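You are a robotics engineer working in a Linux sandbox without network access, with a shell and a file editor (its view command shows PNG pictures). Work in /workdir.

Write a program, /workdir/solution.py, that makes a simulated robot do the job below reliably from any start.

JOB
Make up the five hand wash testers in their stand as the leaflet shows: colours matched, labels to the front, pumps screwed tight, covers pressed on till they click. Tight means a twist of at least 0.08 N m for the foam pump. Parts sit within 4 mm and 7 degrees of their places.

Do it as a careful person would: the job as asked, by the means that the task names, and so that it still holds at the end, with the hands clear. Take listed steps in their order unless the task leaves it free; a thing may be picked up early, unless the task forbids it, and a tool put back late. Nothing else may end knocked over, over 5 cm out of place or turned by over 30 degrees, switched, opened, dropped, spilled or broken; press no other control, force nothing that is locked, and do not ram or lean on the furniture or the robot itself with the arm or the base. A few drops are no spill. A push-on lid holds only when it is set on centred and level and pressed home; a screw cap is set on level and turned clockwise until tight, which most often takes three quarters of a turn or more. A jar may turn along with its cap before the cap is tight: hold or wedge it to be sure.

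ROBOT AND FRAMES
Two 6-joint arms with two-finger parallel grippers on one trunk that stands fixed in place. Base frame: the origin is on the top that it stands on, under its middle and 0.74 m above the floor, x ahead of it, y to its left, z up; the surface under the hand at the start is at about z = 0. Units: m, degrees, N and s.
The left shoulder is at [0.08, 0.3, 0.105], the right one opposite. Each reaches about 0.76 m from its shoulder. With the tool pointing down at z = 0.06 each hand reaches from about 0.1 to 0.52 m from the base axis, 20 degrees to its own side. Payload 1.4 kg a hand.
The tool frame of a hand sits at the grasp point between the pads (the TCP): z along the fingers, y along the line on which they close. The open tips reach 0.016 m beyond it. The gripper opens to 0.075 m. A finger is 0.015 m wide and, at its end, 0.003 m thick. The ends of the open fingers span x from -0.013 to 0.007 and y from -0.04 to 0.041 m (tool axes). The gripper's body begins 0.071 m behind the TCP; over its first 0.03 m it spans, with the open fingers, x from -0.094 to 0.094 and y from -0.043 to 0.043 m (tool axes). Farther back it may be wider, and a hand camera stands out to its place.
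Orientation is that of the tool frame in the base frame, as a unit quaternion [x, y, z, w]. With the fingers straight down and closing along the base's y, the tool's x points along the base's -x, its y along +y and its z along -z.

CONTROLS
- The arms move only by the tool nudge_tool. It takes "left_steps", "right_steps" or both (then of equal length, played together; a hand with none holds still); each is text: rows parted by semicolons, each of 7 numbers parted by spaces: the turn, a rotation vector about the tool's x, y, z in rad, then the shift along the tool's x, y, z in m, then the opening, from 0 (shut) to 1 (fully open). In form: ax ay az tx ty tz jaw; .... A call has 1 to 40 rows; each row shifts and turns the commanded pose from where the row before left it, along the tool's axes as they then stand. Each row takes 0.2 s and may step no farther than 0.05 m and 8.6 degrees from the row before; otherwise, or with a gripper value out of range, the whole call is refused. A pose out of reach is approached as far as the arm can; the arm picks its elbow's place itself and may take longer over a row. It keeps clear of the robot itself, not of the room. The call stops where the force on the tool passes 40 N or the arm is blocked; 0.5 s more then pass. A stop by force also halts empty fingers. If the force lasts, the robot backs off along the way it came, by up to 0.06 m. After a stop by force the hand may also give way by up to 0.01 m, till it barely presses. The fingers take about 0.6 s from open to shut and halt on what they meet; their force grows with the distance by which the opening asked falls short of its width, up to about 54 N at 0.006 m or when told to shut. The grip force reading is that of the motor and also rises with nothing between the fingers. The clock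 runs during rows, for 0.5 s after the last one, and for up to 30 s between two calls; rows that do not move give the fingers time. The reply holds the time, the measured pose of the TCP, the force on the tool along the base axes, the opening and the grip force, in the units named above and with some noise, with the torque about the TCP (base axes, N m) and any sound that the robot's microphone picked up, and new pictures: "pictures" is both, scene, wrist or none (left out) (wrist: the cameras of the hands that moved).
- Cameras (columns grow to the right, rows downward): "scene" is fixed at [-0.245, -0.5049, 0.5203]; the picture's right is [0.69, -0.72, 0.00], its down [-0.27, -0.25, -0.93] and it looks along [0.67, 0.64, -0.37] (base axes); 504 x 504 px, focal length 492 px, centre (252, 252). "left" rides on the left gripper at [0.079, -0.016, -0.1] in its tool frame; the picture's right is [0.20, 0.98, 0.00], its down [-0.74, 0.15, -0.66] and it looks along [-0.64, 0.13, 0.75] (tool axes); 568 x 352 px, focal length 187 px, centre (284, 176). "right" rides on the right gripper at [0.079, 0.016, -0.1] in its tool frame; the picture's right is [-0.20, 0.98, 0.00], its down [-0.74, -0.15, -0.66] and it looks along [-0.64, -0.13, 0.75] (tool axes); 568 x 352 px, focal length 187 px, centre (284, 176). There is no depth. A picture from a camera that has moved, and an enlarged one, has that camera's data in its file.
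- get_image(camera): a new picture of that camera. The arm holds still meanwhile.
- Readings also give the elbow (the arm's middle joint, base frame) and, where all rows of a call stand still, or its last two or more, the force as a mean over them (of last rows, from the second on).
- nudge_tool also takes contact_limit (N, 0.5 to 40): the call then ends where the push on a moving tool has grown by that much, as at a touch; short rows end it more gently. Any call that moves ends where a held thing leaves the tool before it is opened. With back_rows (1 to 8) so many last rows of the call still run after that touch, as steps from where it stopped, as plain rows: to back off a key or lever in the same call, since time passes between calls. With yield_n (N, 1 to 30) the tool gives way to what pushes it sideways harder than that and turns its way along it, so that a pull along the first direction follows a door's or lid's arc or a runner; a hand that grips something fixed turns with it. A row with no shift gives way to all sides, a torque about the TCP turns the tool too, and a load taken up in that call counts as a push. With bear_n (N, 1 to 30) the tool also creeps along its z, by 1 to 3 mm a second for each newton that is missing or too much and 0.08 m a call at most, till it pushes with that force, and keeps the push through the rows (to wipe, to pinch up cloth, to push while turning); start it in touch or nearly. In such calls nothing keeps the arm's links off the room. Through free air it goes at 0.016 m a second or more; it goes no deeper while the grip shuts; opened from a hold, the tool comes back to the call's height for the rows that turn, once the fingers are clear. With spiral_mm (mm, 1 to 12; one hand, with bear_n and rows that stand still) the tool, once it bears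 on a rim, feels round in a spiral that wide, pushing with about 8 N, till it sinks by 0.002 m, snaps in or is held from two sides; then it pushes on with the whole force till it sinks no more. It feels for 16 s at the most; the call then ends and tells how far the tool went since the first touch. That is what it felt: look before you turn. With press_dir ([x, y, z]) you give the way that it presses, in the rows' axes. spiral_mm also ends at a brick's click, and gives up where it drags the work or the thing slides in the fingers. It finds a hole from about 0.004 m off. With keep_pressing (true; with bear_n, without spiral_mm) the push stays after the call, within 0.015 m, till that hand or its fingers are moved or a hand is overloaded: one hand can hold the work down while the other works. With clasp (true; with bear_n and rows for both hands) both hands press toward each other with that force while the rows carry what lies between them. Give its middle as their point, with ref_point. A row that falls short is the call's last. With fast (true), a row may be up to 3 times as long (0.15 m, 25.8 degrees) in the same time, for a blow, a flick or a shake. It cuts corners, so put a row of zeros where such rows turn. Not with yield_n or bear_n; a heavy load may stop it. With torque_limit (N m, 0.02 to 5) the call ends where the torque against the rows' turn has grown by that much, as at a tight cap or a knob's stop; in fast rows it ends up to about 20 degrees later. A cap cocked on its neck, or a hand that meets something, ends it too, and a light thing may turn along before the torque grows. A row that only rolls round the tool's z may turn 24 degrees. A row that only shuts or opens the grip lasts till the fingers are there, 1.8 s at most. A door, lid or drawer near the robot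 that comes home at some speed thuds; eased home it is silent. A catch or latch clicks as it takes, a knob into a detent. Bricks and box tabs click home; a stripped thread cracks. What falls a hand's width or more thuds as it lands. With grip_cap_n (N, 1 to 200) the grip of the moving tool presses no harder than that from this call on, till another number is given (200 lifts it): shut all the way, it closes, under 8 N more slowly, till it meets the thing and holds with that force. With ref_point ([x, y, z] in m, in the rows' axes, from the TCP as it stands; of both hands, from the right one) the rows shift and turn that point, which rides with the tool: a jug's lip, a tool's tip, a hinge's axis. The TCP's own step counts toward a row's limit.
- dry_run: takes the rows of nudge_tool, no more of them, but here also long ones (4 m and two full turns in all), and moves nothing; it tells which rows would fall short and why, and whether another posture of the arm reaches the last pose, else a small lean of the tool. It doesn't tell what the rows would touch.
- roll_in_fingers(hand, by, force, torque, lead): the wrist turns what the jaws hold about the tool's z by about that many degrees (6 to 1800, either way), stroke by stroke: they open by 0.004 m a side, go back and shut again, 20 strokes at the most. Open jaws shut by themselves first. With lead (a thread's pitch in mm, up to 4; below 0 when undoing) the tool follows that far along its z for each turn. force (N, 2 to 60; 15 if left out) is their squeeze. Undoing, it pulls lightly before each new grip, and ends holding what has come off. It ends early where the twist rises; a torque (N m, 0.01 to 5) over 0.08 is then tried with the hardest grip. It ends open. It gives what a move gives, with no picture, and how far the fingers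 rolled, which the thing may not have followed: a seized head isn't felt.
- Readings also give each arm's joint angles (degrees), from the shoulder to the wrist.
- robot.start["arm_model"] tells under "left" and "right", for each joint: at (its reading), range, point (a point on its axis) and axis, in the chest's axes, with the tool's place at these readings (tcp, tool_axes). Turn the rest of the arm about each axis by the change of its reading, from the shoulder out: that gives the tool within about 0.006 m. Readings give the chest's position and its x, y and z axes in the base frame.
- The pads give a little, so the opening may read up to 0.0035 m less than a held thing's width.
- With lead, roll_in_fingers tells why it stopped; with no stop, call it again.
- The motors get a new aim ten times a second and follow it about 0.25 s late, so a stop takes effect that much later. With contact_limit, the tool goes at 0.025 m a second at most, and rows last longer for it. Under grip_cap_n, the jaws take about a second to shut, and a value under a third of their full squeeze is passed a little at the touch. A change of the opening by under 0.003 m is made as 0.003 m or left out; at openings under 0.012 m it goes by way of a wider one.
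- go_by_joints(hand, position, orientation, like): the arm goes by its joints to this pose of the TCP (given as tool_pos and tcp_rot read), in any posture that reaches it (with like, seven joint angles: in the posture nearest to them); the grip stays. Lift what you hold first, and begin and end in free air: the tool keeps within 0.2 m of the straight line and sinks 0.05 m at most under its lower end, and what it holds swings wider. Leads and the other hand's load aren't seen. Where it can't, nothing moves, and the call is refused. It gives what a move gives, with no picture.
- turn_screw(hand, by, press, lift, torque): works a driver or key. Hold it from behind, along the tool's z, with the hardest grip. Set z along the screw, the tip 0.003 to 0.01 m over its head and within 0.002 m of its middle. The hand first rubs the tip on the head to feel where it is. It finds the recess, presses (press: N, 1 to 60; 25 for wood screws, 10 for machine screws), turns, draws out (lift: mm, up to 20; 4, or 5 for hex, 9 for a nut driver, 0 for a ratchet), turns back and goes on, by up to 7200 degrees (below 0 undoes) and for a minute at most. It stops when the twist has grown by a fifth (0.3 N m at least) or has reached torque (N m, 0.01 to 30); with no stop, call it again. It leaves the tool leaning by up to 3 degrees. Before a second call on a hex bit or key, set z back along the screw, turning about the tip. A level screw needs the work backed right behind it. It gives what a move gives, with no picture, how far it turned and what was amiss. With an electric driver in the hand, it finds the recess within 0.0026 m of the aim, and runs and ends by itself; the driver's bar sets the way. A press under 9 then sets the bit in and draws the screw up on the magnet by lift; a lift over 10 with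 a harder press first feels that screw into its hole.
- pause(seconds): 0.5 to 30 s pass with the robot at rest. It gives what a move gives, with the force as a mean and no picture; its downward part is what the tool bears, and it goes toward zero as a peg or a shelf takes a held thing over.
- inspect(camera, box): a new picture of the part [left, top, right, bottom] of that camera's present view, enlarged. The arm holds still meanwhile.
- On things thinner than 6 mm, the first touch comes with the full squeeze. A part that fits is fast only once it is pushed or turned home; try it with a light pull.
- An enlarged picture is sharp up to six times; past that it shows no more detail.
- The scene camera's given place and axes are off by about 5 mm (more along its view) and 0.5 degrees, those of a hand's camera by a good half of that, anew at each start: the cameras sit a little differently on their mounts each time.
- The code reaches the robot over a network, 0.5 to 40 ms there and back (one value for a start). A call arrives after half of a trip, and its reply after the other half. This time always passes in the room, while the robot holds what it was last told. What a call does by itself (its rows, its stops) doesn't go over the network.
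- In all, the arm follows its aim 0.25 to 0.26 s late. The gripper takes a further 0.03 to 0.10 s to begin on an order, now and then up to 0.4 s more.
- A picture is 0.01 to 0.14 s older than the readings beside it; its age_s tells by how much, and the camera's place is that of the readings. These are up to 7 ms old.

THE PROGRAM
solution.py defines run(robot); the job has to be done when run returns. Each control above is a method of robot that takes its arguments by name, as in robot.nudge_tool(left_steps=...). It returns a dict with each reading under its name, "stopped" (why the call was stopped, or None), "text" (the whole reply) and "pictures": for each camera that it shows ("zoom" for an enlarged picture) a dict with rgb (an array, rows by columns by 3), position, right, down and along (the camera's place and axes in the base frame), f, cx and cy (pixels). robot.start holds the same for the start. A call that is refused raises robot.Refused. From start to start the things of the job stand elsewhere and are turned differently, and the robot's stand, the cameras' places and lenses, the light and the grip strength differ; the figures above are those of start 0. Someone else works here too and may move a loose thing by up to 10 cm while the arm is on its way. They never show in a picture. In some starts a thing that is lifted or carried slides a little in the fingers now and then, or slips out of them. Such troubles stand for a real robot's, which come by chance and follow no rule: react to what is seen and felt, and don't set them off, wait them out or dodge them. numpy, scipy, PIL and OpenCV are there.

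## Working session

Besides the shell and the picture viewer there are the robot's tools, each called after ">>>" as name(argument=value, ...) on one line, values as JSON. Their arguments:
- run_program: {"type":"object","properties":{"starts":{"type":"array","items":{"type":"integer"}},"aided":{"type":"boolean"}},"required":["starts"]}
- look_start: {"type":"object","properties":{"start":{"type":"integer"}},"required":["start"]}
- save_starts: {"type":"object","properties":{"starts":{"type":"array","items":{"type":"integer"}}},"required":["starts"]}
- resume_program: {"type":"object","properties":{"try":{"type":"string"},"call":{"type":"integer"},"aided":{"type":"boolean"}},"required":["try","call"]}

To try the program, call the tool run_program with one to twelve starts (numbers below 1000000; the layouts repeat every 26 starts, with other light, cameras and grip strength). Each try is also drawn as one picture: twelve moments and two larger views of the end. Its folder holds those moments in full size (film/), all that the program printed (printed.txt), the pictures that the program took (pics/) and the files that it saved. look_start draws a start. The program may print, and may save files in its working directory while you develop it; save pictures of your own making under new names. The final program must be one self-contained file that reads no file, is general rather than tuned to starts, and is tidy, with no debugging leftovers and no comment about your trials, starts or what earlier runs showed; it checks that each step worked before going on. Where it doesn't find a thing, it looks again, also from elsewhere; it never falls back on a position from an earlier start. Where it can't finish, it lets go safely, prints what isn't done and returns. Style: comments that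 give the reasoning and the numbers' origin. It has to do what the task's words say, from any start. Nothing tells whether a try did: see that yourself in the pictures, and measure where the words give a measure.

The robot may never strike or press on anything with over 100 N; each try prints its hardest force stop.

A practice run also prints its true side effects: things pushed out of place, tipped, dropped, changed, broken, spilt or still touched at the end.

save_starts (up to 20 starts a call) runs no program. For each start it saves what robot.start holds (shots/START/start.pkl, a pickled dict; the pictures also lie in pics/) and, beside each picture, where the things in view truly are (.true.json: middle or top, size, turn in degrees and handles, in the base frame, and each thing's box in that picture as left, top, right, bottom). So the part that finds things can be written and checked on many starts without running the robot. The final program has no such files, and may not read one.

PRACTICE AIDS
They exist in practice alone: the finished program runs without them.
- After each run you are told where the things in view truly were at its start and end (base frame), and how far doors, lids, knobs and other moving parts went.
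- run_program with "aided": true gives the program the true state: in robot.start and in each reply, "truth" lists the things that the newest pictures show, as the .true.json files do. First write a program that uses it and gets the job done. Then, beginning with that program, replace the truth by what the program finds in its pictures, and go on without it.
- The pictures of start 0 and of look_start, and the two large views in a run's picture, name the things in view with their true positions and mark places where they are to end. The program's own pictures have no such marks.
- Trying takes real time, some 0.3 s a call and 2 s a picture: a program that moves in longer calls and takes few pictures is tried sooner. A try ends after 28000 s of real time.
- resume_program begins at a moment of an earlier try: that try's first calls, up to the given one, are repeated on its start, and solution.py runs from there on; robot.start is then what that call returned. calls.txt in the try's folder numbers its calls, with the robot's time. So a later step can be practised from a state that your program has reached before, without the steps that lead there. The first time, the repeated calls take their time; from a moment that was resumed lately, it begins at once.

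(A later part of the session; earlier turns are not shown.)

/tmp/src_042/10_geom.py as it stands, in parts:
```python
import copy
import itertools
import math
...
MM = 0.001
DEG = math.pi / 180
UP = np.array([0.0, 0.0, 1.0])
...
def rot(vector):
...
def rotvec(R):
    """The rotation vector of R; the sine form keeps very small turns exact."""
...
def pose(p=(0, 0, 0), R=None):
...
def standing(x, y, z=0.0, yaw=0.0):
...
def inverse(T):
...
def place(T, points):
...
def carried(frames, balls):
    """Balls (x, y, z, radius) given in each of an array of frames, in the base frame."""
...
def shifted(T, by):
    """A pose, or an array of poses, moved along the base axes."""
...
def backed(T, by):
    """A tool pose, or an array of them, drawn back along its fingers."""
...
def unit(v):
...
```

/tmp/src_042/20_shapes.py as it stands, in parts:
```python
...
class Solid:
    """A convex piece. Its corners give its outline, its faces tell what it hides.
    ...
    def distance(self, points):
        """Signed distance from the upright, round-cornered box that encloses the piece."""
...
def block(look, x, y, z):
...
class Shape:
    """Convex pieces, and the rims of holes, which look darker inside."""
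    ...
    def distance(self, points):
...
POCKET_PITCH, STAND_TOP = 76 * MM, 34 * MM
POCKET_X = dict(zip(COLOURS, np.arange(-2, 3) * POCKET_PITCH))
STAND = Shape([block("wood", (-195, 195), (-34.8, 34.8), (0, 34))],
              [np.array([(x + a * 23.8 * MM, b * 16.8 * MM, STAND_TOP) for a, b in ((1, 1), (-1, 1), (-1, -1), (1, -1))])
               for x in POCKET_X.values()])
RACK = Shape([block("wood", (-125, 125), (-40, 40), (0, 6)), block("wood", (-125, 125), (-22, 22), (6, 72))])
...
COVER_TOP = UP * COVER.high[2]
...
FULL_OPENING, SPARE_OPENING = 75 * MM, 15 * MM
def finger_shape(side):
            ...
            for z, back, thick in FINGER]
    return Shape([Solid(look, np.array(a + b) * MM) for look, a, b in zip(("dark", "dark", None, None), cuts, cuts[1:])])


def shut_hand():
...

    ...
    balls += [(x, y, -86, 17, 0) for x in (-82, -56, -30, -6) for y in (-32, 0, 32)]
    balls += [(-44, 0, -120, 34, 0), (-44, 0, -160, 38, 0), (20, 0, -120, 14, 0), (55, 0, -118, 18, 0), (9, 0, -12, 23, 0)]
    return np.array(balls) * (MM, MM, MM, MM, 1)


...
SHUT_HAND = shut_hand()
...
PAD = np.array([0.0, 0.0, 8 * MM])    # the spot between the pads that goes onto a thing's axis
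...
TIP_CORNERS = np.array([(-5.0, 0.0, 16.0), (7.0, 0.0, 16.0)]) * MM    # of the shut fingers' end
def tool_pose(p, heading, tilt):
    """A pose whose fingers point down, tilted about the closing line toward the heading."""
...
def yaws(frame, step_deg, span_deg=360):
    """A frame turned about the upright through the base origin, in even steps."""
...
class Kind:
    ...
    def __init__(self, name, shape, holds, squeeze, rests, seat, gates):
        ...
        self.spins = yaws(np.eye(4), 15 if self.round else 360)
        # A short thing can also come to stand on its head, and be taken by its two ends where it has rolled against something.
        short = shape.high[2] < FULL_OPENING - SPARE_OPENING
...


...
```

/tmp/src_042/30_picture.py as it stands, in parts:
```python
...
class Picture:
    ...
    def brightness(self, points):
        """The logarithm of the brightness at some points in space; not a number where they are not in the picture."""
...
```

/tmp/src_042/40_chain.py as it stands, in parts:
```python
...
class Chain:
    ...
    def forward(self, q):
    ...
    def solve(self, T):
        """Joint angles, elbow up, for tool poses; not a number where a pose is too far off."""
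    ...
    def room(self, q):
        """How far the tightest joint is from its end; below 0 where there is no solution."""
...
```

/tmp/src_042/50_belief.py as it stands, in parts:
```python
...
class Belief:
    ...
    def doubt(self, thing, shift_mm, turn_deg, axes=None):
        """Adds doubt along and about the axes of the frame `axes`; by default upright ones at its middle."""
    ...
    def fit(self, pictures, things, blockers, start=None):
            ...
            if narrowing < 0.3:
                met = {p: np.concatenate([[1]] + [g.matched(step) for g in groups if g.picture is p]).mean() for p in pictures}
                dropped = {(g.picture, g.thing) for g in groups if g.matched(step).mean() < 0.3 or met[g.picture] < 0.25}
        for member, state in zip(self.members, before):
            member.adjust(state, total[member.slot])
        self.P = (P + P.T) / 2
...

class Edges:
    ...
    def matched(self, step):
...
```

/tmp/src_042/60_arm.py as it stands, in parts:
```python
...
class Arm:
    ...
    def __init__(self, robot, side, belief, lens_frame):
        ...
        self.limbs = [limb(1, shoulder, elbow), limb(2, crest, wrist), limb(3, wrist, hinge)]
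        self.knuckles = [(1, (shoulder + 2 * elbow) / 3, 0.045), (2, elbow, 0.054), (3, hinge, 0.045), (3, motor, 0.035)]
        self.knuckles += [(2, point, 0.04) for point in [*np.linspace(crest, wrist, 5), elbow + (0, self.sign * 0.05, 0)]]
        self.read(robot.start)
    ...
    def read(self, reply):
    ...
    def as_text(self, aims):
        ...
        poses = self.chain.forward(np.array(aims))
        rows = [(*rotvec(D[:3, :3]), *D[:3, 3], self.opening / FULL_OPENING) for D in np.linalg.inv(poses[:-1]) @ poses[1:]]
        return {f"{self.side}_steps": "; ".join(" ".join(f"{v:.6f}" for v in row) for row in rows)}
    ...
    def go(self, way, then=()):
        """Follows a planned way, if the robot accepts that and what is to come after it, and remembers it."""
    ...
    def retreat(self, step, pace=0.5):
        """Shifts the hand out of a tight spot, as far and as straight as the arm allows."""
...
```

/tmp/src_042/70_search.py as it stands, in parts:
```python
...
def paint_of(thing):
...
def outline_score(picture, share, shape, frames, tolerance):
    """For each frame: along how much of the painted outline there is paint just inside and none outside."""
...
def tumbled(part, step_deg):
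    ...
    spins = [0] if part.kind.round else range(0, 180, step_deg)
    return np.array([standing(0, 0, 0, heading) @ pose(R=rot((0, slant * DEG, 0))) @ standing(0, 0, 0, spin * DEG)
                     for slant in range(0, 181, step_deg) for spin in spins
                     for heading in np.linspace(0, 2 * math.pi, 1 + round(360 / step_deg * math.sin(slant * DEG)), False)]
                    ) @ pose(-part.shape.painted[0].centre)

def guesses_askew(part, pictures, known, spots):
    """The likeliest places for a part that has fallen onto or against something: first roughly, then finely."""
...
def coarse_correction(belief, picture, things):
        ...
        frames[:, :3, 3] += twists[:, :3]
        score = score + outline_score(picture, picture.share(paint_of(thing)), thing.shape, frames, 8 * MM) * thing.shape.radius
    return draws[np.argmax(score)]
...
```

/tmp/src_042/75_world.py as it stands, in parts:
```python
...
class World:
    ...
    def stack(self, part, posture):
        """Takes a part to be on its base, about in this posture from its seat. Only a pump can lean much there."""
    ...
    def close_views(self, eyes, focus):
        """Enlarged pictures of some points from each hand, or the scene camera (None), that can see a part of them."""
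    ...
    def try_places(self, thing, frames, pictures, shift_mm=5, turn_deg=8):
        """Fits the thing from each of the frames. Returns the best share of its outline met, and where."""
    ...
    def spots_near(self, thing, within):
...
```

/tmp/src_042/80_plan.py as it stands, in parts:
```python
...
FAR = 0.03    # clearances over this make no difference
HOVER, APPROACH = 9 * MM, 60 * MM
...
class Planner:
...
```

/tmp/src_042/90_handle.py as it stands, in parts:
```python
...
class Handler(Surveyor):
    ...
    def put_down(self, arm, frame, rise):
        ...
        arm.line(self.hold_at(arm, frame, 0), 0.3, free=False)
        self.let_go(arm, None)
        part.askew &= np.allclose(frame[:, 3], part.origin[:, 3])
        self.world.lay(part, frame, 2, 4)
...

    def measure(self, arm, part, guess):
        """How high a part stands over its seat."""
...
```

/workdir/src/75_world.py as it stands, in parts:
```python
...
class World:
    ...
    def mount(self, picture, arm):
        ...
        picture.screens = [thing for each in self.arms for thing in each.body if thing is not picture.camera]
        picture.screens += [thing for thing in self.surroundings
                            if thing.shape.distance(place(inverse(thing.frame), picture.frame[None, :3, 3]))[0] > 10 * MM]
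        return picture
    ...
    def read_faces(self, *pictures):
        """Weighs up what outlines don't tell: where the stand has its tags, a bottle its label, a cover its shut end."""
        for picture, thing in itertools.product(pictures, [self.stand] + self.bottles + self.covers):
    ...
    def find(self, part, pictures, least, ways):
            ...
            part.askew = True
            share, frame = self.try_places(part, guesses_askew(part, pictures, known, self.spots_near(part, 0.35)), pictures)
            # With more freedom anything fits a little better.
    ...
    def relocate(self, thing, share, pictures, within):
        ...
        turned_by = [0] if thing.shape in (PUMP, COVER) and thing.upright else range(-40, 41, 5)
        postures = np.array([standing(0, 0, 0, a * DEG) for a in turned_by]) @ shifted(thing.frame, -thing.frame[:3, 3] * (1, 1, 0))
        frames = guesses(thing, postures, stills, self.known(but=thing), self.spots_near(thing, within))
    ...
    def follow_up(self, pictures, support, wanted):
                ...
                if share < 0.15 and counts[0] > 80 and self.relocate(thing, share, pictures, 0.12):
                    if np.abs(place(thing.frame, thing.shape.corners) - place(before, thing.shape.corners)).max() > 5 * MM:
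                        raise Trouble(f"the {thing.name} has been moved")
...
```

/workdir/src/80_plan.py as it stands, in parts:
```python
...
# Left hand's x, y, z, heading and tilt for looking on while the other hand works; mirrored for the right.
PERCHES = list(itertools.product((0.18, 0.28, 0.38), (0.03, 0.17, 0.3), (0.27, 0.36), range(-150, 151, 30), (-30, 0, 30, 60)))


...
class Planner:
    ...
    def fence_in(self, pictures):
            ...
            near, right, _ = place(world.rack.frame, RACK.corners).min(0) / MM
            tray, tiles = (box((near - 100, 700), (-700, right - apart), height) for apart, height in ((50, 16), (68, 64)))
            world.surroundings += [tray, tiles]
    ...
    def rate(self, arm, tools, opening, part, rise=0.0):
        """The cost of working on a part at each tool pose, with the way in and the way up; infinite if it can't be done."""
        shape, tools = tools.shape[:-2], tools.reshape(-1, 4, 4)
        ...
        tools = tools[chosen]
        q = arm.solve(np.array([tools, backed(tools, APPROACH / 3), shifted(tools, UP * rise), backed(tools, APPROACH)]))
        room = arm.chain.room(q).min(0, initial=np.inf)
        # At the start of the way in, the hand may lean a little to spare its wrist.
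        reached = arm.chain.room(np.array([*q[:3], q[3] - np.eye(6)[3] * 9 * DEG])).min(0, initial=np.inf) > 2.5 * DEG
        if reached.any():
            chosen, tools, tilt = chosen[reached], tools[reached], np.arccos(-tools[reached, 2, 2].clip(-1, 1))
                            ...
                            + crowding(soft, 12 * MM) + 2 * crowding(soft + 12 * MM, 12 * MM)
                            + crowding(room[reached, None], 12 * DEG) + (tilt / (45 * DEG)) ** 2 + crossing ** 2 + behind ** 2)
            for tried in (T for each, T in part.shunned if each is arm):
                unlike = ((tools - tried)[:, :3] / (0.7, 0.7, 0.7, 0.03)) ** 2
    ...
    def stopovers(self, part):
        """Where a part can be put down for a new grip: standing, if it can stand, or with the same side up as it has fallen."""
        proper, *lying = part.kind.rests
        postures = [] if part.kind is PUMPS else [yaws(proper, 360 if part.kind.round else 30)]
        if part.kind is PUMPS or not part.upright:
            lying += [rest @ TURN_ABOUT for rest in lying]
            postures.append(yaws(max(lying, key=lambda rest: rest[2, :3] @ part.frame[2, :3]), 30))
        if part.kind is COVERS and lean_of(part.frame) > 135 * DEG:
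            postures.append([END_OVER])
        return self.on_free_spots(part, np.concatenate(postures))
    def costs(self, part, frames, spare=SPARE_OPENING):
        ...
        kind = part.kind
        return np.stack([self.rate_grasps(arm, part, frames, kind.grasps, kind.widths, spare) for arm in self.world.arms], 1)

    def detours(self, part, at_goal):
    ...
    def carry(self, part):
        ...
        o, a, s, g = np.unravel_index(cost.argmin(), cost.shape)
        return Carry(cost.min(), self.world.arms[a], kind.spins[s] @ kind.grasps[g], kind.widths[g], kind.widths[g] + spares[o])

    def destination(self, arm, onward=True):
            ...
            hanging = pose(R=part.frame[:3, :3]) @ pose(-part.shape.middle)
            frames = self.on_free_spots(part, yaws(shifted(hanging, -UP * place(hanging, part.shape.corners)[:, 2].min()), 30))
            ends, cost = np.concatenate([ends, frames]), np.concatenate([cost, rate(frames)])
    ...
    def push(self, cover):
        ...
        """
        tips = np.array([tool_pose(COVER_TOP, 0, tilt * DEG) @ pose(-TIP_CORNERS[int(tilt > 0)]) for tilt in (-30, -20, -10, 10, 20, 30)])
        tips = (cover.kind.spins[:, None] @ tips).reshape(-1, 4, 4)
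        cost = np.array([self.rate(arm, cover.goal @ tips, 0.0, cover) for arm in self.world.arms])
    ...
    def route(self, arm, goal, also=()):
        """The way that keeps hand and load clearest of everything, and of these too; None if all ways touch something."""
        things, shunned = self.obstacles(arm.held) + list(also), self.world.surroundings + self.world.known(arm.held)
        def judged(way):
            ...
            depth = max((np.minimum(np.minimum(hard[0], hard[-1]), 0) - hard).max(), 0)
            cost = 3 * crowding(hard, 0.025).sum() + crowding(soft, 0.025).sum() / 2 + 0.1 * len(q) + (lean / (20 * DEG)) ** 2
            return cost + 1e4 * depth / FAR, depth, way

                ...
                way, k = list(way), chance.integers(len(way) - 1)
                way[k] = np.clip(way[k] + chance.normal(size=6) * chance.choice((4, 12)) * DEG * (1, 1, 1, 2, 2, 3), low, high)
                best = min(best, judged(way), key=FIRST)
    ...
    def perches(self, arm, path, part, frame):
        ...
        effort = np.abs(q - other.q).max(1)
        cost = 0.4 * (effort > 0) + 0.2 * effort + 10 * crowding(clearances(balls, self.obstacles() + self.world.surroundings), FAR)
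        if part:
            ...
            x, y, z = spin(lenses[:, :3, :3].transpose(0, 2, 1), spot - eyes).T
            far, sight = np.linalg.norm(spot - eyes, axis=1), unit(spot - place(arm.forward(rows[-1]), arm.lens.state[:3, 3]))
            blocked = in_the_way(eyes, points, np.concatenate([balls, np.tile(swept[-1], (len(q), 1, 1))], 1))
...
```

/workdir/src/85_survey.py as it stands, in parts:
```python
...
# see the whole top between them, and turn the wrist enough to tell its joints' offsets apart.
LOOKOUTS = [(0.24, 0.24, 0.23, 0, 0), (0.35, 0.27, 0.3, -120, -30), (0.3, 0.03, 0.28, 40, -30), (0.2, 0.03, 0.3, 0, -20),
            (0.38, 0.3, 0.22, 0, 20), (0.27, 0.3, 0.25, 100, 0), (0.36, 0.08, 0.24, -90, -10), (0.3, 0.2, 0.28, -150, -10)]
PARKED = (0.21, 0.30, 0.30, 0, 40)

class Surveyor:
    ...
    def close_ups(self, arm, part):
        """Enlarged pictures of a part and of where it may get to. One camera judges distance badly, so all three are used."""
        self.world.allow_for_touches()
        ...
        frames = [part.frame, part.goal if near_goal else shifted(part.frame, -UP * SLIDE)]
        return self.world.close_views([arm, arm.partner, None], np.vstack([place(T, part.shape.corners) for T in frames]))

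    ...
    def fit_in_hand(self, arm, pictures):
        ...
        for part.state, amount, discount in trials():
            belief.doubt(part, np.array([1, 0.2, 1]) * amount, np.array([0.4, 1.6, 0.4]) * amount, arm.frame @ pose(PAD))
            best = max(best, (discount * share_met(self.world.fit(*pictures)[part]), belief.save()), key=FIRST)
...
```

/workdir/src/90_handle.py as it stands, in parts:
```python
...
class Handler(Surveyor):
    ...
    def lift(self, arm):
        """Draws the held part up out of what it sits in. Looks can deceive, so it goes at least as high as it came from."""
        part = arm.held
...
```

```bash
cd /workdir && cat dev/log.py dev/full.py dev/ed.py; grep -n "in_the_way\|spin(" src/*.py dev/plan2.py dev/log.py dev/full.py | cut -c1-110
```

```text
import pickle,time
RESUME=None
class Logged:
    """practice only: records every call"""
    def __init__(s,robot):
        s.r=robot; s.start=robot.start; s.Refused=robot.Refused; s.calls=[]; s.truth=robot.start.get('truth'); s.t=0
    def __getattr__(s,name):
        def call(**kw):
            if name=='nudge_tool': kw.setdefault('pictures','none')
            try: r=getattr(s.r,name)(**kw)
            except s.Refused as e: s.calls.append((name,kw,str(e))); raise
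            s.t=r.get('time',s.t)
            if r.get('truth'): s.truth=r['truth']
            q=dict(r); q['pictures']={c:{k:v for k,v in p.items() if k!='rgb'} for c,p in r.get('pictures',{}).items()}
            s.calls.append((name,kw,q)); return r
        return call
    def dump(s): pickle.dump((s.start,s.calls,RESUME),open('log.pkl','wb'))
    def checkpoint(s,S):
        G={id(v):k for k,v in globals().items() if isinstance(v,(type,Shape,Kind,Thing))}
        class P(pickle.Pickler):
            def persistent_id(_,o): return 'robot' if o is s else G.get(id(o))
        with open(f'ck{len(s.calls)+s.base}.pkl','wb') as f: fs=S.__dict__.pop('first_survey',None); P(f).dump(S)
    base=0
    def n(s): return len(s.calls)+s.base
    def save(s,name,data): open(name,"wb").write(data)
    def resume(s,path):
        s.base=int(path.split('/ck')[-1][:-4]); return load_checkpoint(path,s)
def load_checkpoint(path,robot):
    class U(pickle.Unpickler):
        def persistent_load(_,k): return robot if k=='robot' else globals()[k]
    S=U(open(path,'rb')).load()
    for p in S.world.parts: p.__dict__.setdefault('in_the_way',False)
    for a in S.arms:
        a.__dict__.setdefault('free_at',0.); a.__dict__.setdefault('trail',[a.q])
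        if 1:
            shoulder,elbow,wrist,hinge=a.chain.points[1:5]; crest=elbow+.06*unit(np.cross(np.cross(wrist-elbow,UP),wrist-elbow)); motor=hinge+.04*unit((hinge-wrist)@a.chain.axes[4]*a.chain.axes[4])
            a.knuckles=[(1,(shoulder+2*elbow)/3,.045),(2,elbow,.054),(3,hinge,.045),(3,motor,.035)]+[(2,p,.04) for p in [*np.linspace(crest,wrist,5),elbow+(0,a.sign*.05,0)]]
    return S
def mm(v,k=MM): return np.round(np.array(v,float)/k,1).tolist()
def mmdeg(g): return ' '.join(f'{v/MM:.1f}' for v in g[:3])+' / '+' '.join(f'{v/DEG:.1f}' for v in g[3:])
import traceback
NM={'bottle':'tester bottle','pump':'foam pump','cover':'pump cover'}
def instrument(robot,trace):
    def note(*a): trace.append(f'{robot.t:5.0f}s c{robot.n()} '+' '.join(map(str,a)))
    def tr(part):
        T=[t for t in (robot.truth or []) if t['name']==NM[part.kind.name]]
        if not T: return ''
        c=place(part.frame,part.shape.middle); t=min(T,key=lambda t:size(np.array(t['centre'])-c)); return f"true-est {mm(t['centre']-c)} z{t['centre'][2]} yaw{t['yaw']} tilt{t['tilt']}"
    def wrap_(cls,name,before=None,after=None):
        f=getattr(cls,name)
        def g(s,*a,**k):
            if before: before(s,*a,**k)
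            try: r=f(s,*a,**k)
            except Trouble as e:
                robot.why=str(e)
                if not hasattr(e,'told') and 'torque' not in str(e): e.told=1; note('!!',name,e)
                raise
            except Exception as e:
                if not hasattr(e,'told'): e.told=1; note('!!BUG',name,traceback.format_exc(limit=-3)); print('BUG')
                raise
            if after: after(s,r,*a,**k)
            return r
        setattr(cls,name,g)
    def tilt(T): return round(math.degrees(math.acos(min(1,-T[2,2]))))
    wrap_(Job,'advance',before=lambda s,parts: robot.checkpoint(s))
    wrap_(Handler,'take',lambda s,p,c: note('TAKE',p.name,c.arm.side,f'cost {c.cost:.1f} w {c.width/MM:.0f} tilt {tilt(p.frame@c.grasp)} lean {lean_of(p.frame)/DEG:.0f} facing {p.facing:.1f}',mm(p.frame[:3,3]),tr(p)),
          lambda s,r,p,c: note('  held',mm(c.arm.width),'share',robot.share,mmdeg(gap(pose(PAD),p.state@c.grasp@pose(PAD))),tr(p)))
    wrap_(Planner,'destination',after=lambda s,r,arm,*c,**k: note('  to','home' if r[0] else ('stopover',mm(r[1][:3,3]),round(lean_of(r[1])/DEG)),'tilt',tilt(r[1]@inverse(arm.held.state))))
    def gate0(s,arm,*a): robot.mark=robot.n()
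    wrap_(Handler,'pass_gate',gate0,lambda s,r,arm,spin,h,*tol: note('  gate',mm(h),'OK' if r else 'CAUGHT','n',(robot.n()-robot.mark)//4,mmdeg(gap(arm.held.goal@spin,arm.held.frame)),tr(arm.held)))
    wrap_(Handler,'measure',after=lambda s,r,arm,p,g: note('  measure',p.name,r if r is None else mm(r),'lean',round(lean_of(p.frame)/DEG),'share',round(share_met(robot.sup[p]),2),'twist',getattr(robot,'twist',None),tr(p)))
    wrap_(Job,'stroke',after=lambda s,r,arm,*a: robot.why and note('    stop:',robot.why[:110]),before=lambda s,*a: setattr(robot,'why',''))
    wrap_(Job,'screw',lambda s,p: note('SCREW',p.name),lambda s,r,p: note('  fast',p.fast))
    wrap_(Job,'press',lambda s,p: note('PRESS',p.name),lambda s,r,p: note('  fast',p.fast,'force',robot.peak))
    def lr0(s): robot.lr=(robot.n(),[p.name for p in s.world.things if not p.found],[(p.colour,round(p.facing,1)) for p in s.world.bottles if p.facing<1.5],[p for p in s.world.parts if not p.found])
    wrap_(Surveyor,'look_round',lr0,lambda s,r: robot.n()>robot.lr[0] and note('LOOKED ROUND from',*robot.lr[:3],[(p.name,p.found,mm(p.frame[:3,3]),round(lean_of(p.frame)/DEG),tr(p)) for p in robot.lr[3]]))
    robot.share=0
    def fit1(s,r,*p): robot.sup=r
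    wrap_(World,'fit',after=fit1)
    def ex0(s,arm,p): robot.st=p.state
    def ex1(s,r,arm,p):
        robot.share=round(float(r),2); g=gap(robot.st@pose(p.kind.grip),p.state@pose(p.kind.grip))
        if p is arm.held and (size(g[:3])>2.5*MM or size(g[3:])>4*DEG or r<.35): note('    slid',mmdeg(g),'share',robot.share,tr(p))
    wrap_(Surveyor,'examine',ex0,ex1)
    wrap_(World,'relocate',after=lambda s,r,t,share,*a: note('  RELOCATE',t.name,round(share,2),r))
    wrap_(Surveyor,'seen_on_base',after=lambda s,r,arm,p,*a: r or note('  NOT ON BASE',p.name,tr(p)))
    wrap_(Surveyor,'shift',after=lambda s,r,arm,c: r and note('   shift',arm.side,mm(arm.frame[:3,3])))
    wrap_(Job,'first_survey',after=lambda s,r: note('SURVEY',[t.name for t in s.world.things if not t.found],'wall',mm(s.planner.fixed[-1].shape.low[1]),'cpu %.0f'%time.process_time()))
    wrap_(Job,'finish',after=lambda s,r: note('END',[p.name for p in s.world.parts if not s.done(p)]))
    wrap_(Job,'work',after=None); wrap_(Job,'recover'); wrap_(Job,'work_through')
    seen=[]
    def shot(s,r,*a):
        hands=[arm.frame[:3,3] for arm in s.arms]
        for t in robot.truth or []:
            c=np.array(t['centre']); old=[x for x in seen if x[0]==t['name']]
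            if min([size(x[1]-c) for x in old]+[1])>.004:
                seen.append((t['name'],c))
                if t['name'] in list(NM.values())+['tester stand','pump holder'] and (t['name']!='foam pump' or abs(c[2]-.081)>.003) and old and robot.n()>22 and min(size(h-c) for h in hands)>.075 and not (RESUME and len(robot.calls)<12): note('  TRUE NEW',t['name'],mm(c),t['yaw'],t.get('tilt'))
    wrap_(World,'shoot',after=shot)
    def fu0(s,pic,sup,w): robot.was={p:(p.found,p.frame) for p in s.parts}
    def fu1(s,r,pic,sup,w):
        for p,(f,T) in robot.was.items():
            if f!=p.found or size(gap(T,p.frame)[:3])>2*MM: note('  MOVED',p.name,p.found,mmdeg(gap(T,p.frame)),sup.get(p),tr(p))
    wrap_(World,'follow_up',fu0,fu1)
    wrap_(World,'reverse',lambda s,t,h: robot.n()>31 and note('  FLIP',t.name,round(t.facing,2),tr(t) if t is not s.stand else ''))
    def sent(s,r,aims,**k):
        if s.opening==0: robot.twist=s.reading('ft_torque')[2]
        if s.opening==0 and not s.held and s.reading('contact_force')[2]>3: robot.peak=s.reading('contact_force')[2]
        h=[l for l in s.reply['text'].splitlines() if l.startswith('heard')]
        if h: note('  ',h)
    robot.peak=0; wrap_(Arm,'send',after=sent)
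    robot.moves=[]
    def f0(s,path,pace=1.0,free=True,**k): robot.f=(s.side,s.q.copy(),np.array(path[-1]),s.sag.copy(),free,pace,bool(s.held))
    wrap_(Arm,'follow',f0,lambda s,r,*a,**k: robot.moves.append(robot.f+(s.q.copy(),)))
    return note
def MAIN(J):
    if not RESUME: J.first_survey()
    J.work(); J.finish()
def run(robot):
    robot=Logged(robot); trace=[]; note=instrument(robot,trace); t0=time.process_time(); w0=time.time()
    try:
        if RESUME:
            J=robot.resume(RESUME)
            J.__dict__.setdefault('parked',{a:a.eased(own_side(a,*PARKED)) for a in J.arms}); J.__dict__.setdefault('lookouts',[(a,a.eased(own_side(a,*v))) for v in LOOKOUTS[:4] for a in J.arms])
            for p in J.world.parts: p.__dict__={**vars(Part(p.kind,p.colour,p.base)),**p.__dict__}
        else: J=Job(robot)
        MAIN(J)
    except Exception:
        trace.append(traceback.format_exc()); print(traceback.format_exc(limit=-2)[-500:])
    finally:
        robot.dump(); robot.save('trace.txt','\n'.join(trace).encode()+b'\n'); robot.save('moves.pkl',pickle.dumps(robot.moves)); robot.trace=trace; print('cpu %.0f wall %.0f'%(time.process_time()-t0,time.time()-w0))
def sub(f,a,b,n=1):
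    f='/workdir/src/'+f if '/' not in f else f
    s=open(f).read(); assert s.count(a)>=1,(f,a); open(f,'w').write(s.replace(a,b) if n==0 else s.replace(a,b,n))
def cut(f,a,b,new):
    f='/workdir/src/'+f if '/' not in f else f
    s=open(f).read(); i=s.index(a); j=s.index(b,i+1) if b else len(s); open(f,'w').write(s[:i]+new+s[j:])
src/40_chain.py:13:def spin(R, v):
src/40_chain.py:55:        axes = spin(T[:, :3, :3], self.axes)
src/40_chain.py:56:        points = spin(T[:, :3, :3], self.points) + T[:, :3, 3]
src/40_chain.py:72:        reach = spin(back, wrist - p1) + p1 - turns(a2, pitch) @ (self.wrist - p4) - p2
src/50_belief.py:39:        self.fast = self.sought = self.in_the_way = False
src/70_search.py:183:        inner, outer = (spin(frames[:, None, :3, :3], points + out * k) + frames[:, None,
src/80_plan.py:21:def in_the_way(eyes, points, balls):
src/80_plan.py:156:        if part.in_the_way:
src/80_plan.py:170:        if part.in_the_way or (taking + onward[:, None]).min() > STOPOVER:
src/80_plan.py:186:        ends, cost = part.goal[None], rate(part.goal[None]) + (0 if onward and not part.in_
src/80_plan.py:306:            x, y, z = spin(lenses[:, :3, :3].transpose(0, 2, 1), spot - eyes).T
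src/80_plan.py:308:            blocked = in_the_way(eyes, points, np.concatenate([balls, np.tile(swept[-1], (l
src/90_handle.py:38:            other.in_the_way = True
src/90_handle.py:43:                other.in_the_way = False
dev/log.py:32:    for p in S.world.parts: p.__dict__.setdefault('in_the_way',False)
```

```bash
cd /workdir && awk 'length>120{print FILENAME":"FNR":"length}' src/*.py | sed 's/src\///' | tr '\n' ' '; echo; ls runs | sed 's/_start.*//' | sort -u | tail -8 | tr '\n' ' '; python3 dev/t55.py runs/036_* runs/040_* runs/041_* 2>&1 | cut -c1-150 | tail -30
```

```text
20_shapes.py:77:121 20_shapes.py:106:121 20_shapes.py:121:123 20_shapes.py:167:127 50_belief.py:137:127 50_belief.py:138:121 60_arm.py:45:121 60_arm.py:46:122 60_arm.py:136:124 70_search.py:85:122 70_search.py:160:128 70_search.py:183:124 70_search.py:184:125 75_world.py:93:122 75_world.py:121:121 75_world.py:206:125 75_world.py:225:132 75_world.py:242:123 80_plan.py:14:126 80_plan.py:72:123 80_plan.py:89:124 80_plan.py:95:121 80_plan.py:109:127 80_plan.py:137:128 80_plan.py:150:125 80_plan.py:174:128 80_plan.py:194:127 80_plan.py:221:138 80_plan.py:261:122 80_plan.py:276:126 80_plan.py:289:127 80_plan.py:302:132 80_plan.py:307:126 85_survey.py:5:121 85_survey.py:6:123 85_survey.py:62:126 85_survey.py:66:122 85_survey.py:93:121 90_handle.py:70:124 
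035 036 037 038 039 040 041 042 _start88 97 left in row 5  of 17 [414. 316. 156.] KE yellow bottle left cost 0.1 w 32 ti [413.9, 370.4, 0.1] since held 0 -> ['[371.7, 333.1, 15.9], 9
_start88 666 left in row 6  of 9 [444. -68. 160.] AKE pink pump left cost 3.5 w 33 tilt  [442.0, -71.4, 14.6] since held 0 -> ['[443.0, -72.1, 13.8], 
_start88 693 left in row 7  of 9 [449. -66. 165.] AKE pink pump left cost 4.1 w 33 tilt  [443.0, -72.1, 13.8] since held 0 -> ['[442.3, -70.5, 14.4], 
_start89 247 left in row 6  of 36 [538. 369. 223.] AKE blue bottle left cost 8.2 w 46 til [550.7, 398.1, -0.7] since held 0 -> ['[522.5, 385.5, 16.0],
tart1016 213 left in row 4  of 22 [489. 328. 161.] AKE pink bottle left cost 4.4 w 32 til [529.6, 360.8, -0.6] since held 0 -> ['[591.5, 381.6, 16.0],
tart1017 634 left in row 12  of 26 [203. 207. 130.] AKE pink pump left cost 3.2 w 33 tilt  [363.3, -60.8, 13.8] since held 0 -> None
tart1017 642 left in row 11  of 26 [204. 208. 129.] AKE pink pump left cost 3.2 w 33 tilt  [363.3, -60.8, 13.8] since held 0 -> None
tart1017 658 left in row 12  of 26 [204. 206. 130.] AKE pink pump left cost 3.2 w 33 tilt  [363.3, -60.8, 13.8] since held 0 -> None
tart1017 666 left in row 11  of 26 [204. 208. 130.] AKE pink pump left cost 3.2 w 33 tilt  [363.3, -60.8, 13.8] since held 0 -> None
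tart1018 242 left in row 4  of 22 [457. 158. 173.] AKE orange bottle left cost 2.5 w 46 t [465.6, 168.3, -0.0] since held 0 -> ['[457.8, 132.3, 15.9],
tart1020 55 left in row 6  of 12 [198. 286. 132.] E pink bottle left cost 0.7 w 32 tilt  [214.6, 360.0, 0.5] since held 0 -> ['[183.9, 317.1, 14.2], 6
tart1020 402 left in row 4  of 22 [170.  37. 148.] AKE green bottle left cost 0.1 w 46 ti [144.5, 11.6, 0.1] since held 0 -> ['[134.2, -25.0, 19.1], 6
tart1022 1144 left in row 16  of 21 [339. -17. 202.]  TAKE orange cover left cost 0.5 w 31  [434.7, 337.0, -0.7] since held 0 -> ['[348.5, -105.2, 15.
tart1023 143 left in row 5  of 5 [373. 379. 112.] AKE yellow bottle left cost 4.5 w 22 t [371.8, 380.4, -0.2] since held 0 -> ['[371.7, 381.7, -0.1], 
tart1025 51 left in row 4  of 23 [168.  58. 152.] E green bottle left cost 0.0 w 32 tilt [162.2, 65.1, 0.4] since held 0 -> ['[188.9, 67.3, 19.8], 71'
```

```bash
cd /workdir && cat > /tmp/tidy1.py <<'EOF'
exec(open('/workdir/dev/ed.py').read())
sub('10_geom.py','import copy\n','''"""Makes up five hand wash testers: bottle into its pocket, pump screwed tight, cover pressed on.

The arms read some degrees off, so all is steered by sight: the outlines of known shapes are fitted to
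each picture, and one filter corrects joints, cameras and things together. Each step is planned from what
was last seen and is then checked: a bottle by its height and label, a pump by its height and twist, a
cover by its click. Lengths are in m and angles in radians unless a name or a comment says otherwise.
"""

import copy
''')
# names
sub('40_chain.py','def spin(R, v):\n','def rotated(R, v):\n')
for f in ('40_chain.py','70_search.py','80_plan.py'): sub(f,'spin(','rotated(',0)
sub('80_plan.py','def in_the_way(eyes','def share_hidden(eyes'); sub('80_plan.py','blocked = in_the_way(eyes','blocked = share_hidden(eyes')
# shapes
sub('20_shapes.py','''STAND = Shape([block("wood", (-195, 195), (-34.8, 34.8), (0, 34))],
              [np.array([(x + a * 23.8 * MM, b * 16.8 * MM, STAND_TOP) for a, b in ((1, 1), (-1, 1), (-1, -1), (1, -1))])
               for x in POCKET_X.values()])''','''POCKET = np.array([(1, 1, 0), (-1, 1, 0), (-1, -1, 0), (1, -1, 0)]) * (23.8, 16.8, 0) * MM
STAND = Shape([block("wood", (-195, 195), (-34.8, 34.8), (0, 34))],
              [POCKET + (x, 0, STAND_TOP) for x in POCKET_X.values()])''')
sub('20_shapes.py','''    return Shape([Solid(look, np.array(a + b) * MM) for look, a, b in zip(("dark", "dark", None, None), cuts, cuts[1:])])''',
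'''    looks = ("dark", "dark", None, None)
    return Shape([Solid(look, np.array(a + b) * MM) for look, a, b in zip(looks, cuts, cuts[1:])])''')
sub('20_shapes.py','''    balls += [(-44, 0, -120, 34, 0), (-44, 0, -160, 38, 0), (20, 0, -120, 14, 0), (55, 0, -118, 18, 0), (9, 0, -12, 23, 0)]''',
'''    balls += [(-44, 0, -120, 34, 0), (-44, 0, -160, 38, 0)]
    balls += [(20, 0, -120, 14, 0), (55, 0, -118, 18, 0), (9, 0, -12, 23, 0)]''')
sub('20_shapes.py','''        # A short thing can also come to stand on its head, and be taken by its two ends where it has rolled against something.''',
'''        # A short thing can also stand on its head, and be taken by its ends where it has rolled against something.''')
# belief
sub('50_belief.py','''                met = {p: np.concatenate([[1]] + [g.matched(step) for g in groups if g.picture is p]).mean() for p in pictures}
                dropped = {(g.picture, g.thing) for g in groups if g.matched(step).mean() < 0.3 or met[g.picture] < 0.25}''',
'''                met = {p: np.concatenate([[1]] + [g.matched(step) for g in groups if g.picture is p]).mean()
                       for p in pictures}
                dropped = {(g.picture, g.thing) for g in groups
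                           if g.matched(step).mean() < 0.3 or met[g.picture] < 0.25}''')
# arm
sub('60_arm.py','''        self.knuckles = [(1, (shoulder + 2 * elbow) / 3, 0.045), (2, elbow, 0.054), (3, hinge, 0.045), (3, motor, 0.035)]
        self.knuckles += [(2, point, 0.04) for point in [*np.linspace(crest, wrist, 5), elbow + (0, self.sign * 0.05, 0)]]''',
'''        forearm = [*np.linspace(crest, wrist, 5), elbow + (0, self.sign * 0.05, 0)]
        self.knuckles = [(1, (shoulder + 2 * elbow) / 3, 0.045), (2, elbow, 0.054), (3, hinge, 0.045),
                         (3, motor, 0.035), *((2, point, 0.04) for point in forearm)]''')
sub('60_arm.py','''        rows = [(*rotvec(D[:3, :3]), *D[:3, 3], self.opening / FULL_OPENING) for D in np.linalg.inv(poses[:-1]) @ poses[1:]]''',
'''        changes = np.linalg.inv(poses[:-1]) @ poses[1:]
        rows = [(*rotvec(D[:3, :3]), *D[:3, 3], self.opening / FULL_OPENING) for D in changes]''')
# search
sub('70_search.py','''    return np.array([standing(0, 0, 0, heading) @ pose(R=rot((0, slant * DEG, 0))) @ standing(0, 0, 0, spin * DEG)
                     for slant in range(0, 181, step_deg) for spin in spins
                     for heading in np.linspace(0, 2 * math.pi, 1 + round(360 / step_deg * math.sin(slant * DEG)), False)]
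                    ) @ pose(-part.shape.painted[0].centre)''',
'''    postures = []
    for slant, spin in itertools.product(range(0, 181, step_deg), spins):
        headings = np.linspace(0, 2 * math.pi, 1 + round(360 / step_deg * math.sin(slant * DEG)), endpoint=False)
        postures += [standing(0, 0, 0, heading) @ pose(R=rot((0, slant * DEG, 0))) @ standing(0, 0, 0, spin * DEG)
                     for heading in headings]
    return np.array(postures) @ pose(-part.shape.painted[0].centre)''')
sub('70_search.py','''        score = score + outline_score(picture, picture.share(paint_of(thing)), thing.shape, frames, 8 * MM) * thing.shape.radius''',
'''        share = picture.share(paint_of(thing))
        score = score + outline_score(picture, share, thing.shape, frames, 8 * MM) * thing.shape.radius''')
sub('70_search.py','''        inner, outer = (rotated(frames[:, None, :3, :3], points + out * k) + frames[:, None, :3, 3] for k in (-margin, margin))
        score = sum(np.nan_to_num(np.clip(p.brightness(inner) - p.brightness(outer), -0.05, 0.15)).mean(1) for p in pictures)
        return frames[score.argmax()]''',
'''        inner, outer = (rotated(frames[:, None, :3, :3], points + out * k) + frames[:, None, :3, 3]
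                        for k in (-margin, margin))
        lighter = [np.clip(p.brightness(inner) - p.brightness(outer), -0.05, 0.15) for p in pictures]
        return frames[np.nan_to_num(lighter).mean(2).sum(0).argmax()]''')
# world
sub('75_world.py','''        picture.screens += [thing for thing in self.surroundings
                            if thing.shape.distance(place(inverse(thing.frame), picture.frame[None, :3, 3]))[0] > 10 * MM]''',
'''        eye = picture.frame[None, :3, 3]
        picture.screens += [thing for thing in self.surroundings
                            if thing.shape.distance(place(inverse(thing.frame), eye))[0] > 10 * MM]''')
sub('75_world.py','''"""Weighs up what outlines don't tell: where the stand has its tags, a bottle its label, a cover its shut end."""''',
'''"""Weighs up what outlines don't tell: which side has the stand's tags, a bottle's label, a cover's top."""''')
sub('75_world.py','''            share, frame = self.try_places(part, guesses_askew(part, pictures, known, self.spots_near(part, 0.35)), pictures)''',
'''            frames = guesses_askew(part, pictures, known, self.spots_near(part, 0.35))
            share, frame = self.try_places(part, frames, pictures)''')
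sub('75_world.py','''        postures = np.array([standing(0, 0, 0, a * DEG) for a in turned_by]) @ shifted(thing.frame, -thing.frame[:3, 3] * (1, 1, 0))''',
'''        centred = shifted(thing.frame, -thing.frame[:3, 3] * (1, 1, 0))
        postures = np.array([standing(0, 0, 0, a * DEG) for a in turned_by]) @ centred''')
sub('75_world.py','''                    if np.abs(place(thing.frame, thing.shape.corners) - place(before, thing.shape.corners)).max() > 5 * MM:''',
'''                    corners = thing.shape.corners
                    if np.abs(place(thing.frame, corners) - place(before, corners)).max() > 5 * MM:''')
# plan
sub('80_plan.py','''PERCHES = list(itertools.product((0.18, 0.28, 0.38), (0.03, 0.17, 0.3), (0.27, 0.36), range(-150, 151, 30), (-30, 0, 30, 60)))''',
'''PERCHES = list(itertools.product((0.18, 0.28, 0.38), (0.03, 0.17, 0.3), (0.27, 0.36),
                                 range(-150, 151, 30), (-30, 0, 30, 60)))''')
sub('80_plan.py','''            tray, tiles = (box((near - 100, 700), (-700, right - apart), height) for apart, height in ((50, 16), (68, 64)))''',
'''            tray = box((near - 100, 700), (-700, right - 50), 16)
            tiles = box((near - 100, 700), (-700, right - 68), 64)''')
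sub('80_plan.py','''"""The cost of working on a part at each tool pose, with the way in and the way up; infinite if it can't be done."""''',
'''"""The cost of working on a part at each tool pose, with the ways in and up; infinite if it can't be done."""''')
sub('80_plan.py','''        reached = arm.chain.room(np.array([*q[:3], q[3] - np.eye(6)[3] * 9 * DEG])).min(0, initial=np.inf) > 2.5 * DEG
''','''        reached = arm.chain.room(np.array([*q[:3], q[3] - np.eye(6)[3] * 9 * DEG])).min(0, initial=np.inf) > 2.5 * DEG
''')
sub('80_plan.py','''        q = arm.solve(np.array([tools, backed(tools, APPROACH / 3), shifted(tools, UP * rise), backed(tools, APPROACH)]))''',
'''        stages = [tools, backed(tools, APPROACH / 3), shifted(tools, UP * rise), backed(tools, APPROACH)]
        q = arm.solve(np.array(stages))''')
sub('80_plan.py','''                            + crowding(room[reached, None], 12 * DEG) + (tilt / (45 * DEG)) ** 2 + crossing ** 2 + behind ** 2)''',
'''                            + crowding(room[reached, None], 12 * DEG)
                            + (tilt / (45 * DEG)) ** 2 + crossing ** 2 + behind ** 2)''')
sub('80_plan.py','''"""Where a part can be put down for a new grip: standing, if it can stand, or with the same side up as it has fallen."""''',
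'''"""Where a part can be put down for a new grip: standing if it can, or with the same side up as it fell."""''')
sub('80_plan.py','''        return np.stack([self.rate_grasps(arm, part, frames, kind.grasps, kind.widths, spare) for arm in self.world.arms], 1)''',
'''        return np.stack([self.rate_grasps(arm, part, frames, kind.grasps, kind.widths, spare)
                         for arm in self.world.arms], 1)''')
sub('80_plan.py','''        return Carry(cost.min(), self.world.arms[a], kind.spins[s] @ kind.grasps[g], kind.widths[g], kind.widths[g] + spares[o])''',
'''        width = kind.widths[g]
        return Carry(cost.min(), self.world.arms[a], kind.spins[s] @ kind.grasps[g], width, width + spares[o])''')
sub('80_plan.py','''            frames = self.on_free_spots(part, yaws(shifted(hanging, -UP * place(hanging, part.shape.corners)[:, 2].min()), 30))''',
'''            touching = shifted(hanging, -UP * place(hanging, part.shape.corners)[:, 2].min())
            frames = self.on_free_spots(part, yaws(touching, 30))''')
sub('80_plan.py','''        tips = np.array([tool_pose(COVER_TOP, 0, tilt * DEG) @ pose(-TIP_CORNERS[int(tilt > 0)]) for tilt in (-30, -20, -10, 10, 20, 30)])''',
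'''        tips = np.array([tool_pose(COVER_TOP, 0, tilt * DEG) @ pose(-TIP_CORNERS[int(tilt > 0)])
                         for tilt in (-30, -20, -10, 10, 20, 30)])''')
sub('80_plan.py','''"""The way that keeps hand and load clearest of everything, and of these too; None if all ways touch something."""''',
'''"""The way that keeps hand and load clearest of everything, and of these too; None if all ways touch."""''')
sub('80_plan.py','''            cost = 3 * crowding(hard, 0.025).sum() + crowding(soft, 0.025).sum() / 2 + 0.1 * len(q) + (lean / (20 * DEG)) ** 2
            return cost + 1e4 * depth / FAR, depth, way''',
'''            cost = 3 * crowding(hard, 0.025).sum() + crowding(soft, 0.025).sum() / 2
            return cost + 0.1 * len(q) + (lean / (20 * DEG)) ** 2 + 1e4 * depth / FAR, depth, way''')
sub('80_plan.py','''                way[k] = np.clip(way[k] + chance.normal(size=6) * chance.choice((4, 12)) * DEG * (1, 1, 1, 2, 2, 3), low, high)''',
'''                shake = chance.normal(size=6) * chance.choice((4, 12)) * DEG * (1, 1, 1, 2, 2, 3)
                way[k] = np.clip(way[k] + shake, low, high)''')
sub('80_plan.py','''        cost = 0.4 * (effort > 0) + 0.2 * effort + 10 * crowding(clearances(balls, self.obstacles() + self.world.surroundings), FAR)''',
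'''        crowd = crowding(clearances(balls, self.obstacles() + self.world.surroundings), FAR)
        cost = 0.4 * (effort > 0) + 0.2 * effort + 10 * crowd''')
sub('80_plan.py','''            far, sight = np.linalg.norm(spot - eyes, axis=1), unit(spot - place(arm.forward(rows[-1]), arm.lens.state[:3, 3]))''',
'''            far = np.linalg.norm(spot - eyes, axis=1)
            sight = unit(spot - place(arm.forward(rows[-1]), arm.lens.state[:3, 3]))''')
# survey
sub('85_survey.py','''LOOKOUTS = [(0.24, 0.24, 0.23, 0, 0), (0.35, 0.27, 0.3, -120, -30), (0.3, 0.03, 0.28, 40, -30), (0.2, 0.03, 0.3, 0, -20),
            (0.38, 0.3, 0.22, 0, 20), (0.27, 0.3, 0.25, 100, 0), (0.36, 0.08, 0.24, -90, -10), (0.3, 0.2, 0.28, -150, -10)]''',
'''LOOKOUTS = [(0.24, 0.24, 0.23, 0, 0), (0.35, 0.27, 0.3, -120, -30), (0.3, 0.03, 0.28, 40, -30),
            (0.2, 0.03, 0.3, 0, -20), (0.38, 0.3, 0.22, 0, 20), (0.27, 0.3, 0.25, 100, 0),
            (0.36, 0.08, 0.24, -90, -10), (0.3, 0.2, 0.28, -150, -10)]''')
sub('85_survey.py','''"""Enlarged pictures of a part and of where it may get to. One camera judges distance badly, so all three are used."""''',
'''"""Enlarged pictures of a part and of where it may get to, from all cameras: one judges distance badly."""''')
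sub('85_survey.py','''        return self.world.close_views([arm, arm.partner, None], np.vstack([place(T, part.shape.corners) for T in frames]))''',
'''        focus = np.vstack([place(T, part.shape.corners) for T in frames])
        return self.world.close_views([arm, arm.partner, None], focus)''')
sub('85_survey.py','''            belief.doubt(part, np.array([1, 0.2, 1]) * amount, np.array([0.4, 1.6, 0.4]) * amount, arm.frame @ pose(PAD))''',
'''            slide, swing = amount * np.array([(1, 0.2, 1), (0.4, 1.6, 0.4)])
            belief.doubt(part, slide, swing, arm.frame @ pose(PAD))''')
sub('90_handle.py','''"""Draws the held part up out of what it sits in. Looks can deceive, so it goes at least as high as it came from."""''',
'''"""Draws the held part up out of what it sits in, and to be safe at least as high as it came from."""''')
EOF
python3 /tmp/tidy1.py && awk 'length>120{print FILENAME":"FNR":"length": "$0}' src/*.py; grep -n "spin(\|in_the_way(" dev/*.py | cut -c1-80 | head; cat dev/plan2.py | head -60 | cut -c1-220
```

```text
# offline: the whole job on an ideal robot, from survey beliefs (beliefs/bN.pkl) or true layouts
exec(open('/workdir/dev/rp.py').read()); exec(open('/workdir/dev/log.py').read())
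from lay import truth
class R:
    class Refused(Exception): pass
def build(i):
    if os.path.exists(f'/workdir/beliefs/b{i}.pkl'):
        S=load_checkpoint(f'/workdir/beliefs/b{i}.pkl',R); S.__dict__.setdefault('parked',{a:a.eased(own_side(a,*PARKED)) for a in S.arms}); return S
    R.start=pickle.load(open(f'/workdir/shots/{i}/start.pkl','rb')); S=Job(R); W=S.world; T=truth(i)
    def of(n): return [t for t in T if t['name']==n]
    s=of('tester stand')[0]; W.lay(W.stand,standing(*s['centre'][:2],0,s['yaw']*DEG),1,1)
    for p,t in zip(W.bottles,of('tester bottle')): W.lay(p,standing(*t['centre'][:2],0,t['yaw']*DEG),1,1)
    for p,t in zip(W.covers,of('pump cover')): W.lay(p,standing(*t['centre'][:2]),1,1)
    up=[t for t in of('foam pump') if t['tilt']<20]
    for p,t in zip(W.pumps,up): W.lay(p,standing(*t['centre'][:2],.014),1,1)
    if len(up)>=2:
        sp=np.array([t['centre'] for t in up])*(1,1,0); al=np.linalg.svd(sp-sp.mean(0))[2][0]; al*=np.sign(al[1]); top=sp[np.argmax(sp[:,1])]
        W.lay(W.rack,standing(*(top-al*.1),math.atan2(al[1],al[0])),1,1)
    global wall_seam
    from walls import WALLS
    wall_seam=lambda p,y: WALLS.get(i,min(w for w in (.443,.493,.543,.62) if w>y+.04))
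    S.planner.fence_in([])
    for a in S.arms: send(a,[S.parked[a]])
    return S
def send(s,aims,**k):
    S=globals().get('S') or type('X',(),{'world':type('Y',(),{'parts':[]})})
    q=s.aim=np.array(aims[-1]); T=s.chain.forward(q); r=dict(s.reply,stopped='torque' if 'torque_limit' in k else None); s.sag=np.zeros(6); s.sounds+='snap'*(s.held is None)
    r.update({f'{s.side}_joint angles':np.insert(np.degrees(q),2,0),f'{s.side}_tool_pos':T[:3,3],f'{s.side}_tcp_rot':to_quaternion(T[:3,:3]),f'{s.side}_width':s.opening or (OUT.width if s.held or OUT.taking or any(p.pare
Arm.send=send; Arm.learn_aim=Arm.rehearse=lambda *s:None
Job.look=Job.look_round=lambda *a,**k:None; Job.examine=lambda *a,**k:1.0
def measure(s,arm,p,g): s.world.stack(p,np.eye(4)); return 0
Job.measure=measure
class OUT: width=0; taking=False
def tilt(T): return round(math.degrees(math.acos(min(1,-T[2,2]))))
def hook(cls,name,pre=None,post=None):
    f=getattr(cls,name)
    def g(s,*a,**k):
        if pre: pre(s,*a,**k)
        r=f(s,*a,**k)
        if post: post(s,r,*a,**k)
        return r
    setattr(cls,name,g)
def t0(s,p,c):
    OUT.width=c.width; OUT.taking=True; T=p.frame@c.grasp; OUT.t=time.time()
    B=c.arm.balls(c.arm.solve(T)[None],c.opening); hard=clearances(B,s.planner.obstacles(p)).min(); soft=clearances(B,s.world.surroundings)[0,1:]
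    out.append(f"{p.kind.name[0]}{c.arm.side[0]}{c.cost:.1f}"+(f"[w{c.width/MM:.0f}+{(c.opening-c.width)/MM:.0f} z{place(c.grasp,PAD)[2]/MM:.0f} t{tilt(T)} roll{T[2,1]:.2f} hard{hard/MM:.0f} soft{np.round(soft/MM).astype
hook(Handler,'take',t0,lambda *a: setattr(OUT,'taking',False))
hook(Planner,'destination',post=lambda s,r,arm,*c,**k: out.append(f"->{mm(place(r[1],arm.held.kind.grip)[:2])}") if not r[0] else tilt(r[1]@inverse(arm.held.state))>35 and out.append(f"home t{tilt(r[1]@inverse(arm.held.s
hook(Planner,'sweep',post=lambda s,r,p: out.append(f"s{len(r[1])}"))
for i in map(int,sys.argv[1:]):
    out=[]; print_=print; S=build(i); t=time.time()
    def print(*a): out.append('<<'+str(a[0])+'>>')
    if os.environ.get('ONLY'):
        for p in S.world.bottles+[p for p in S.world.pumps if p.upright]: S.world.stack(p,np.eye(4)); p.fast=True
        S.world.covers=[]
    S.work(); S.finish(); print=print_
    print(i,'%.0fs'%(time.time()-t),*out,flush=True)
```

```bash
cd /workdir && cat > /tmp/tidy2.py <<'EOF'
exec(open('/workdir/dev/ed.py').read())
sub('90_handle.py','''    def measure(self, arm, part, guess):''','''    def abandon(self, arm):
        """The last resort for a held part: goes straight down as far as there is room, and lets go."""
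        part, depths = arm.held, np.arange(0, 0.4, 2 * MM)
        hand = arm.balls(arm.q[None], arm.width)[0, :len(SHUT_HAND)]
        balls = np.vstack([hand, carried(part.frame[None], part.shape.outposts)[0]])
        room = clearances(balls - depths[:, None, None] * np.r_[UP, 0], self.planner.obstacles(part)).min(1)
        try:
            arm.retreat(-UP * depths[np.argmax(room < 2 * MM)], 0.3)
        finally:
            self.let_go(arm, None)

    def measure(self, arm, part, guess):''')
sub('95_job.py','''                    self.let_go(arm, None)
                self.park(arm)''','''                    self.abandon(arm)
                self.park(arm)''')
EOF
python3 /tmp/tidy2.py; (python3 dev/plan2.py 4 | cut -c1-400) & (python3 dev/t52.py runs/042_start1026 2>&1 | tail -3); wait
```

```text
042_start1026 29s [1, 2, 1] 0.74 0.80 0.77 gauge 1,2,-0.3 median 0.9 bad [] missing []
4 53s bl0.1 bl0.3 bl0.7 bl2.4 br4.2[w32+15 z52 t0 roll0.00 hard25 soft[30 30 30 30]] ->[344.0, -26.0] bl0.2 pr14.4[w33+15 z70 t4 roll0.00 hard2 soft[30 30  3  2]] ->[140.0, -158.0] pr5.7[w33+15 z70 t36 roll0.00 hard7 soft[30 30 30 28]] home t70 s9 pr2.7[w33+15 z70 t21 roll0.01 hard2 soft[30 30 30 30]] s12 pr2.8[w33+15 z70 t21 roll0.01 hard2 soft[30 30 30 30]] s10 pl2.9[w33+15 z70 t29 roll0.01 hard
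```

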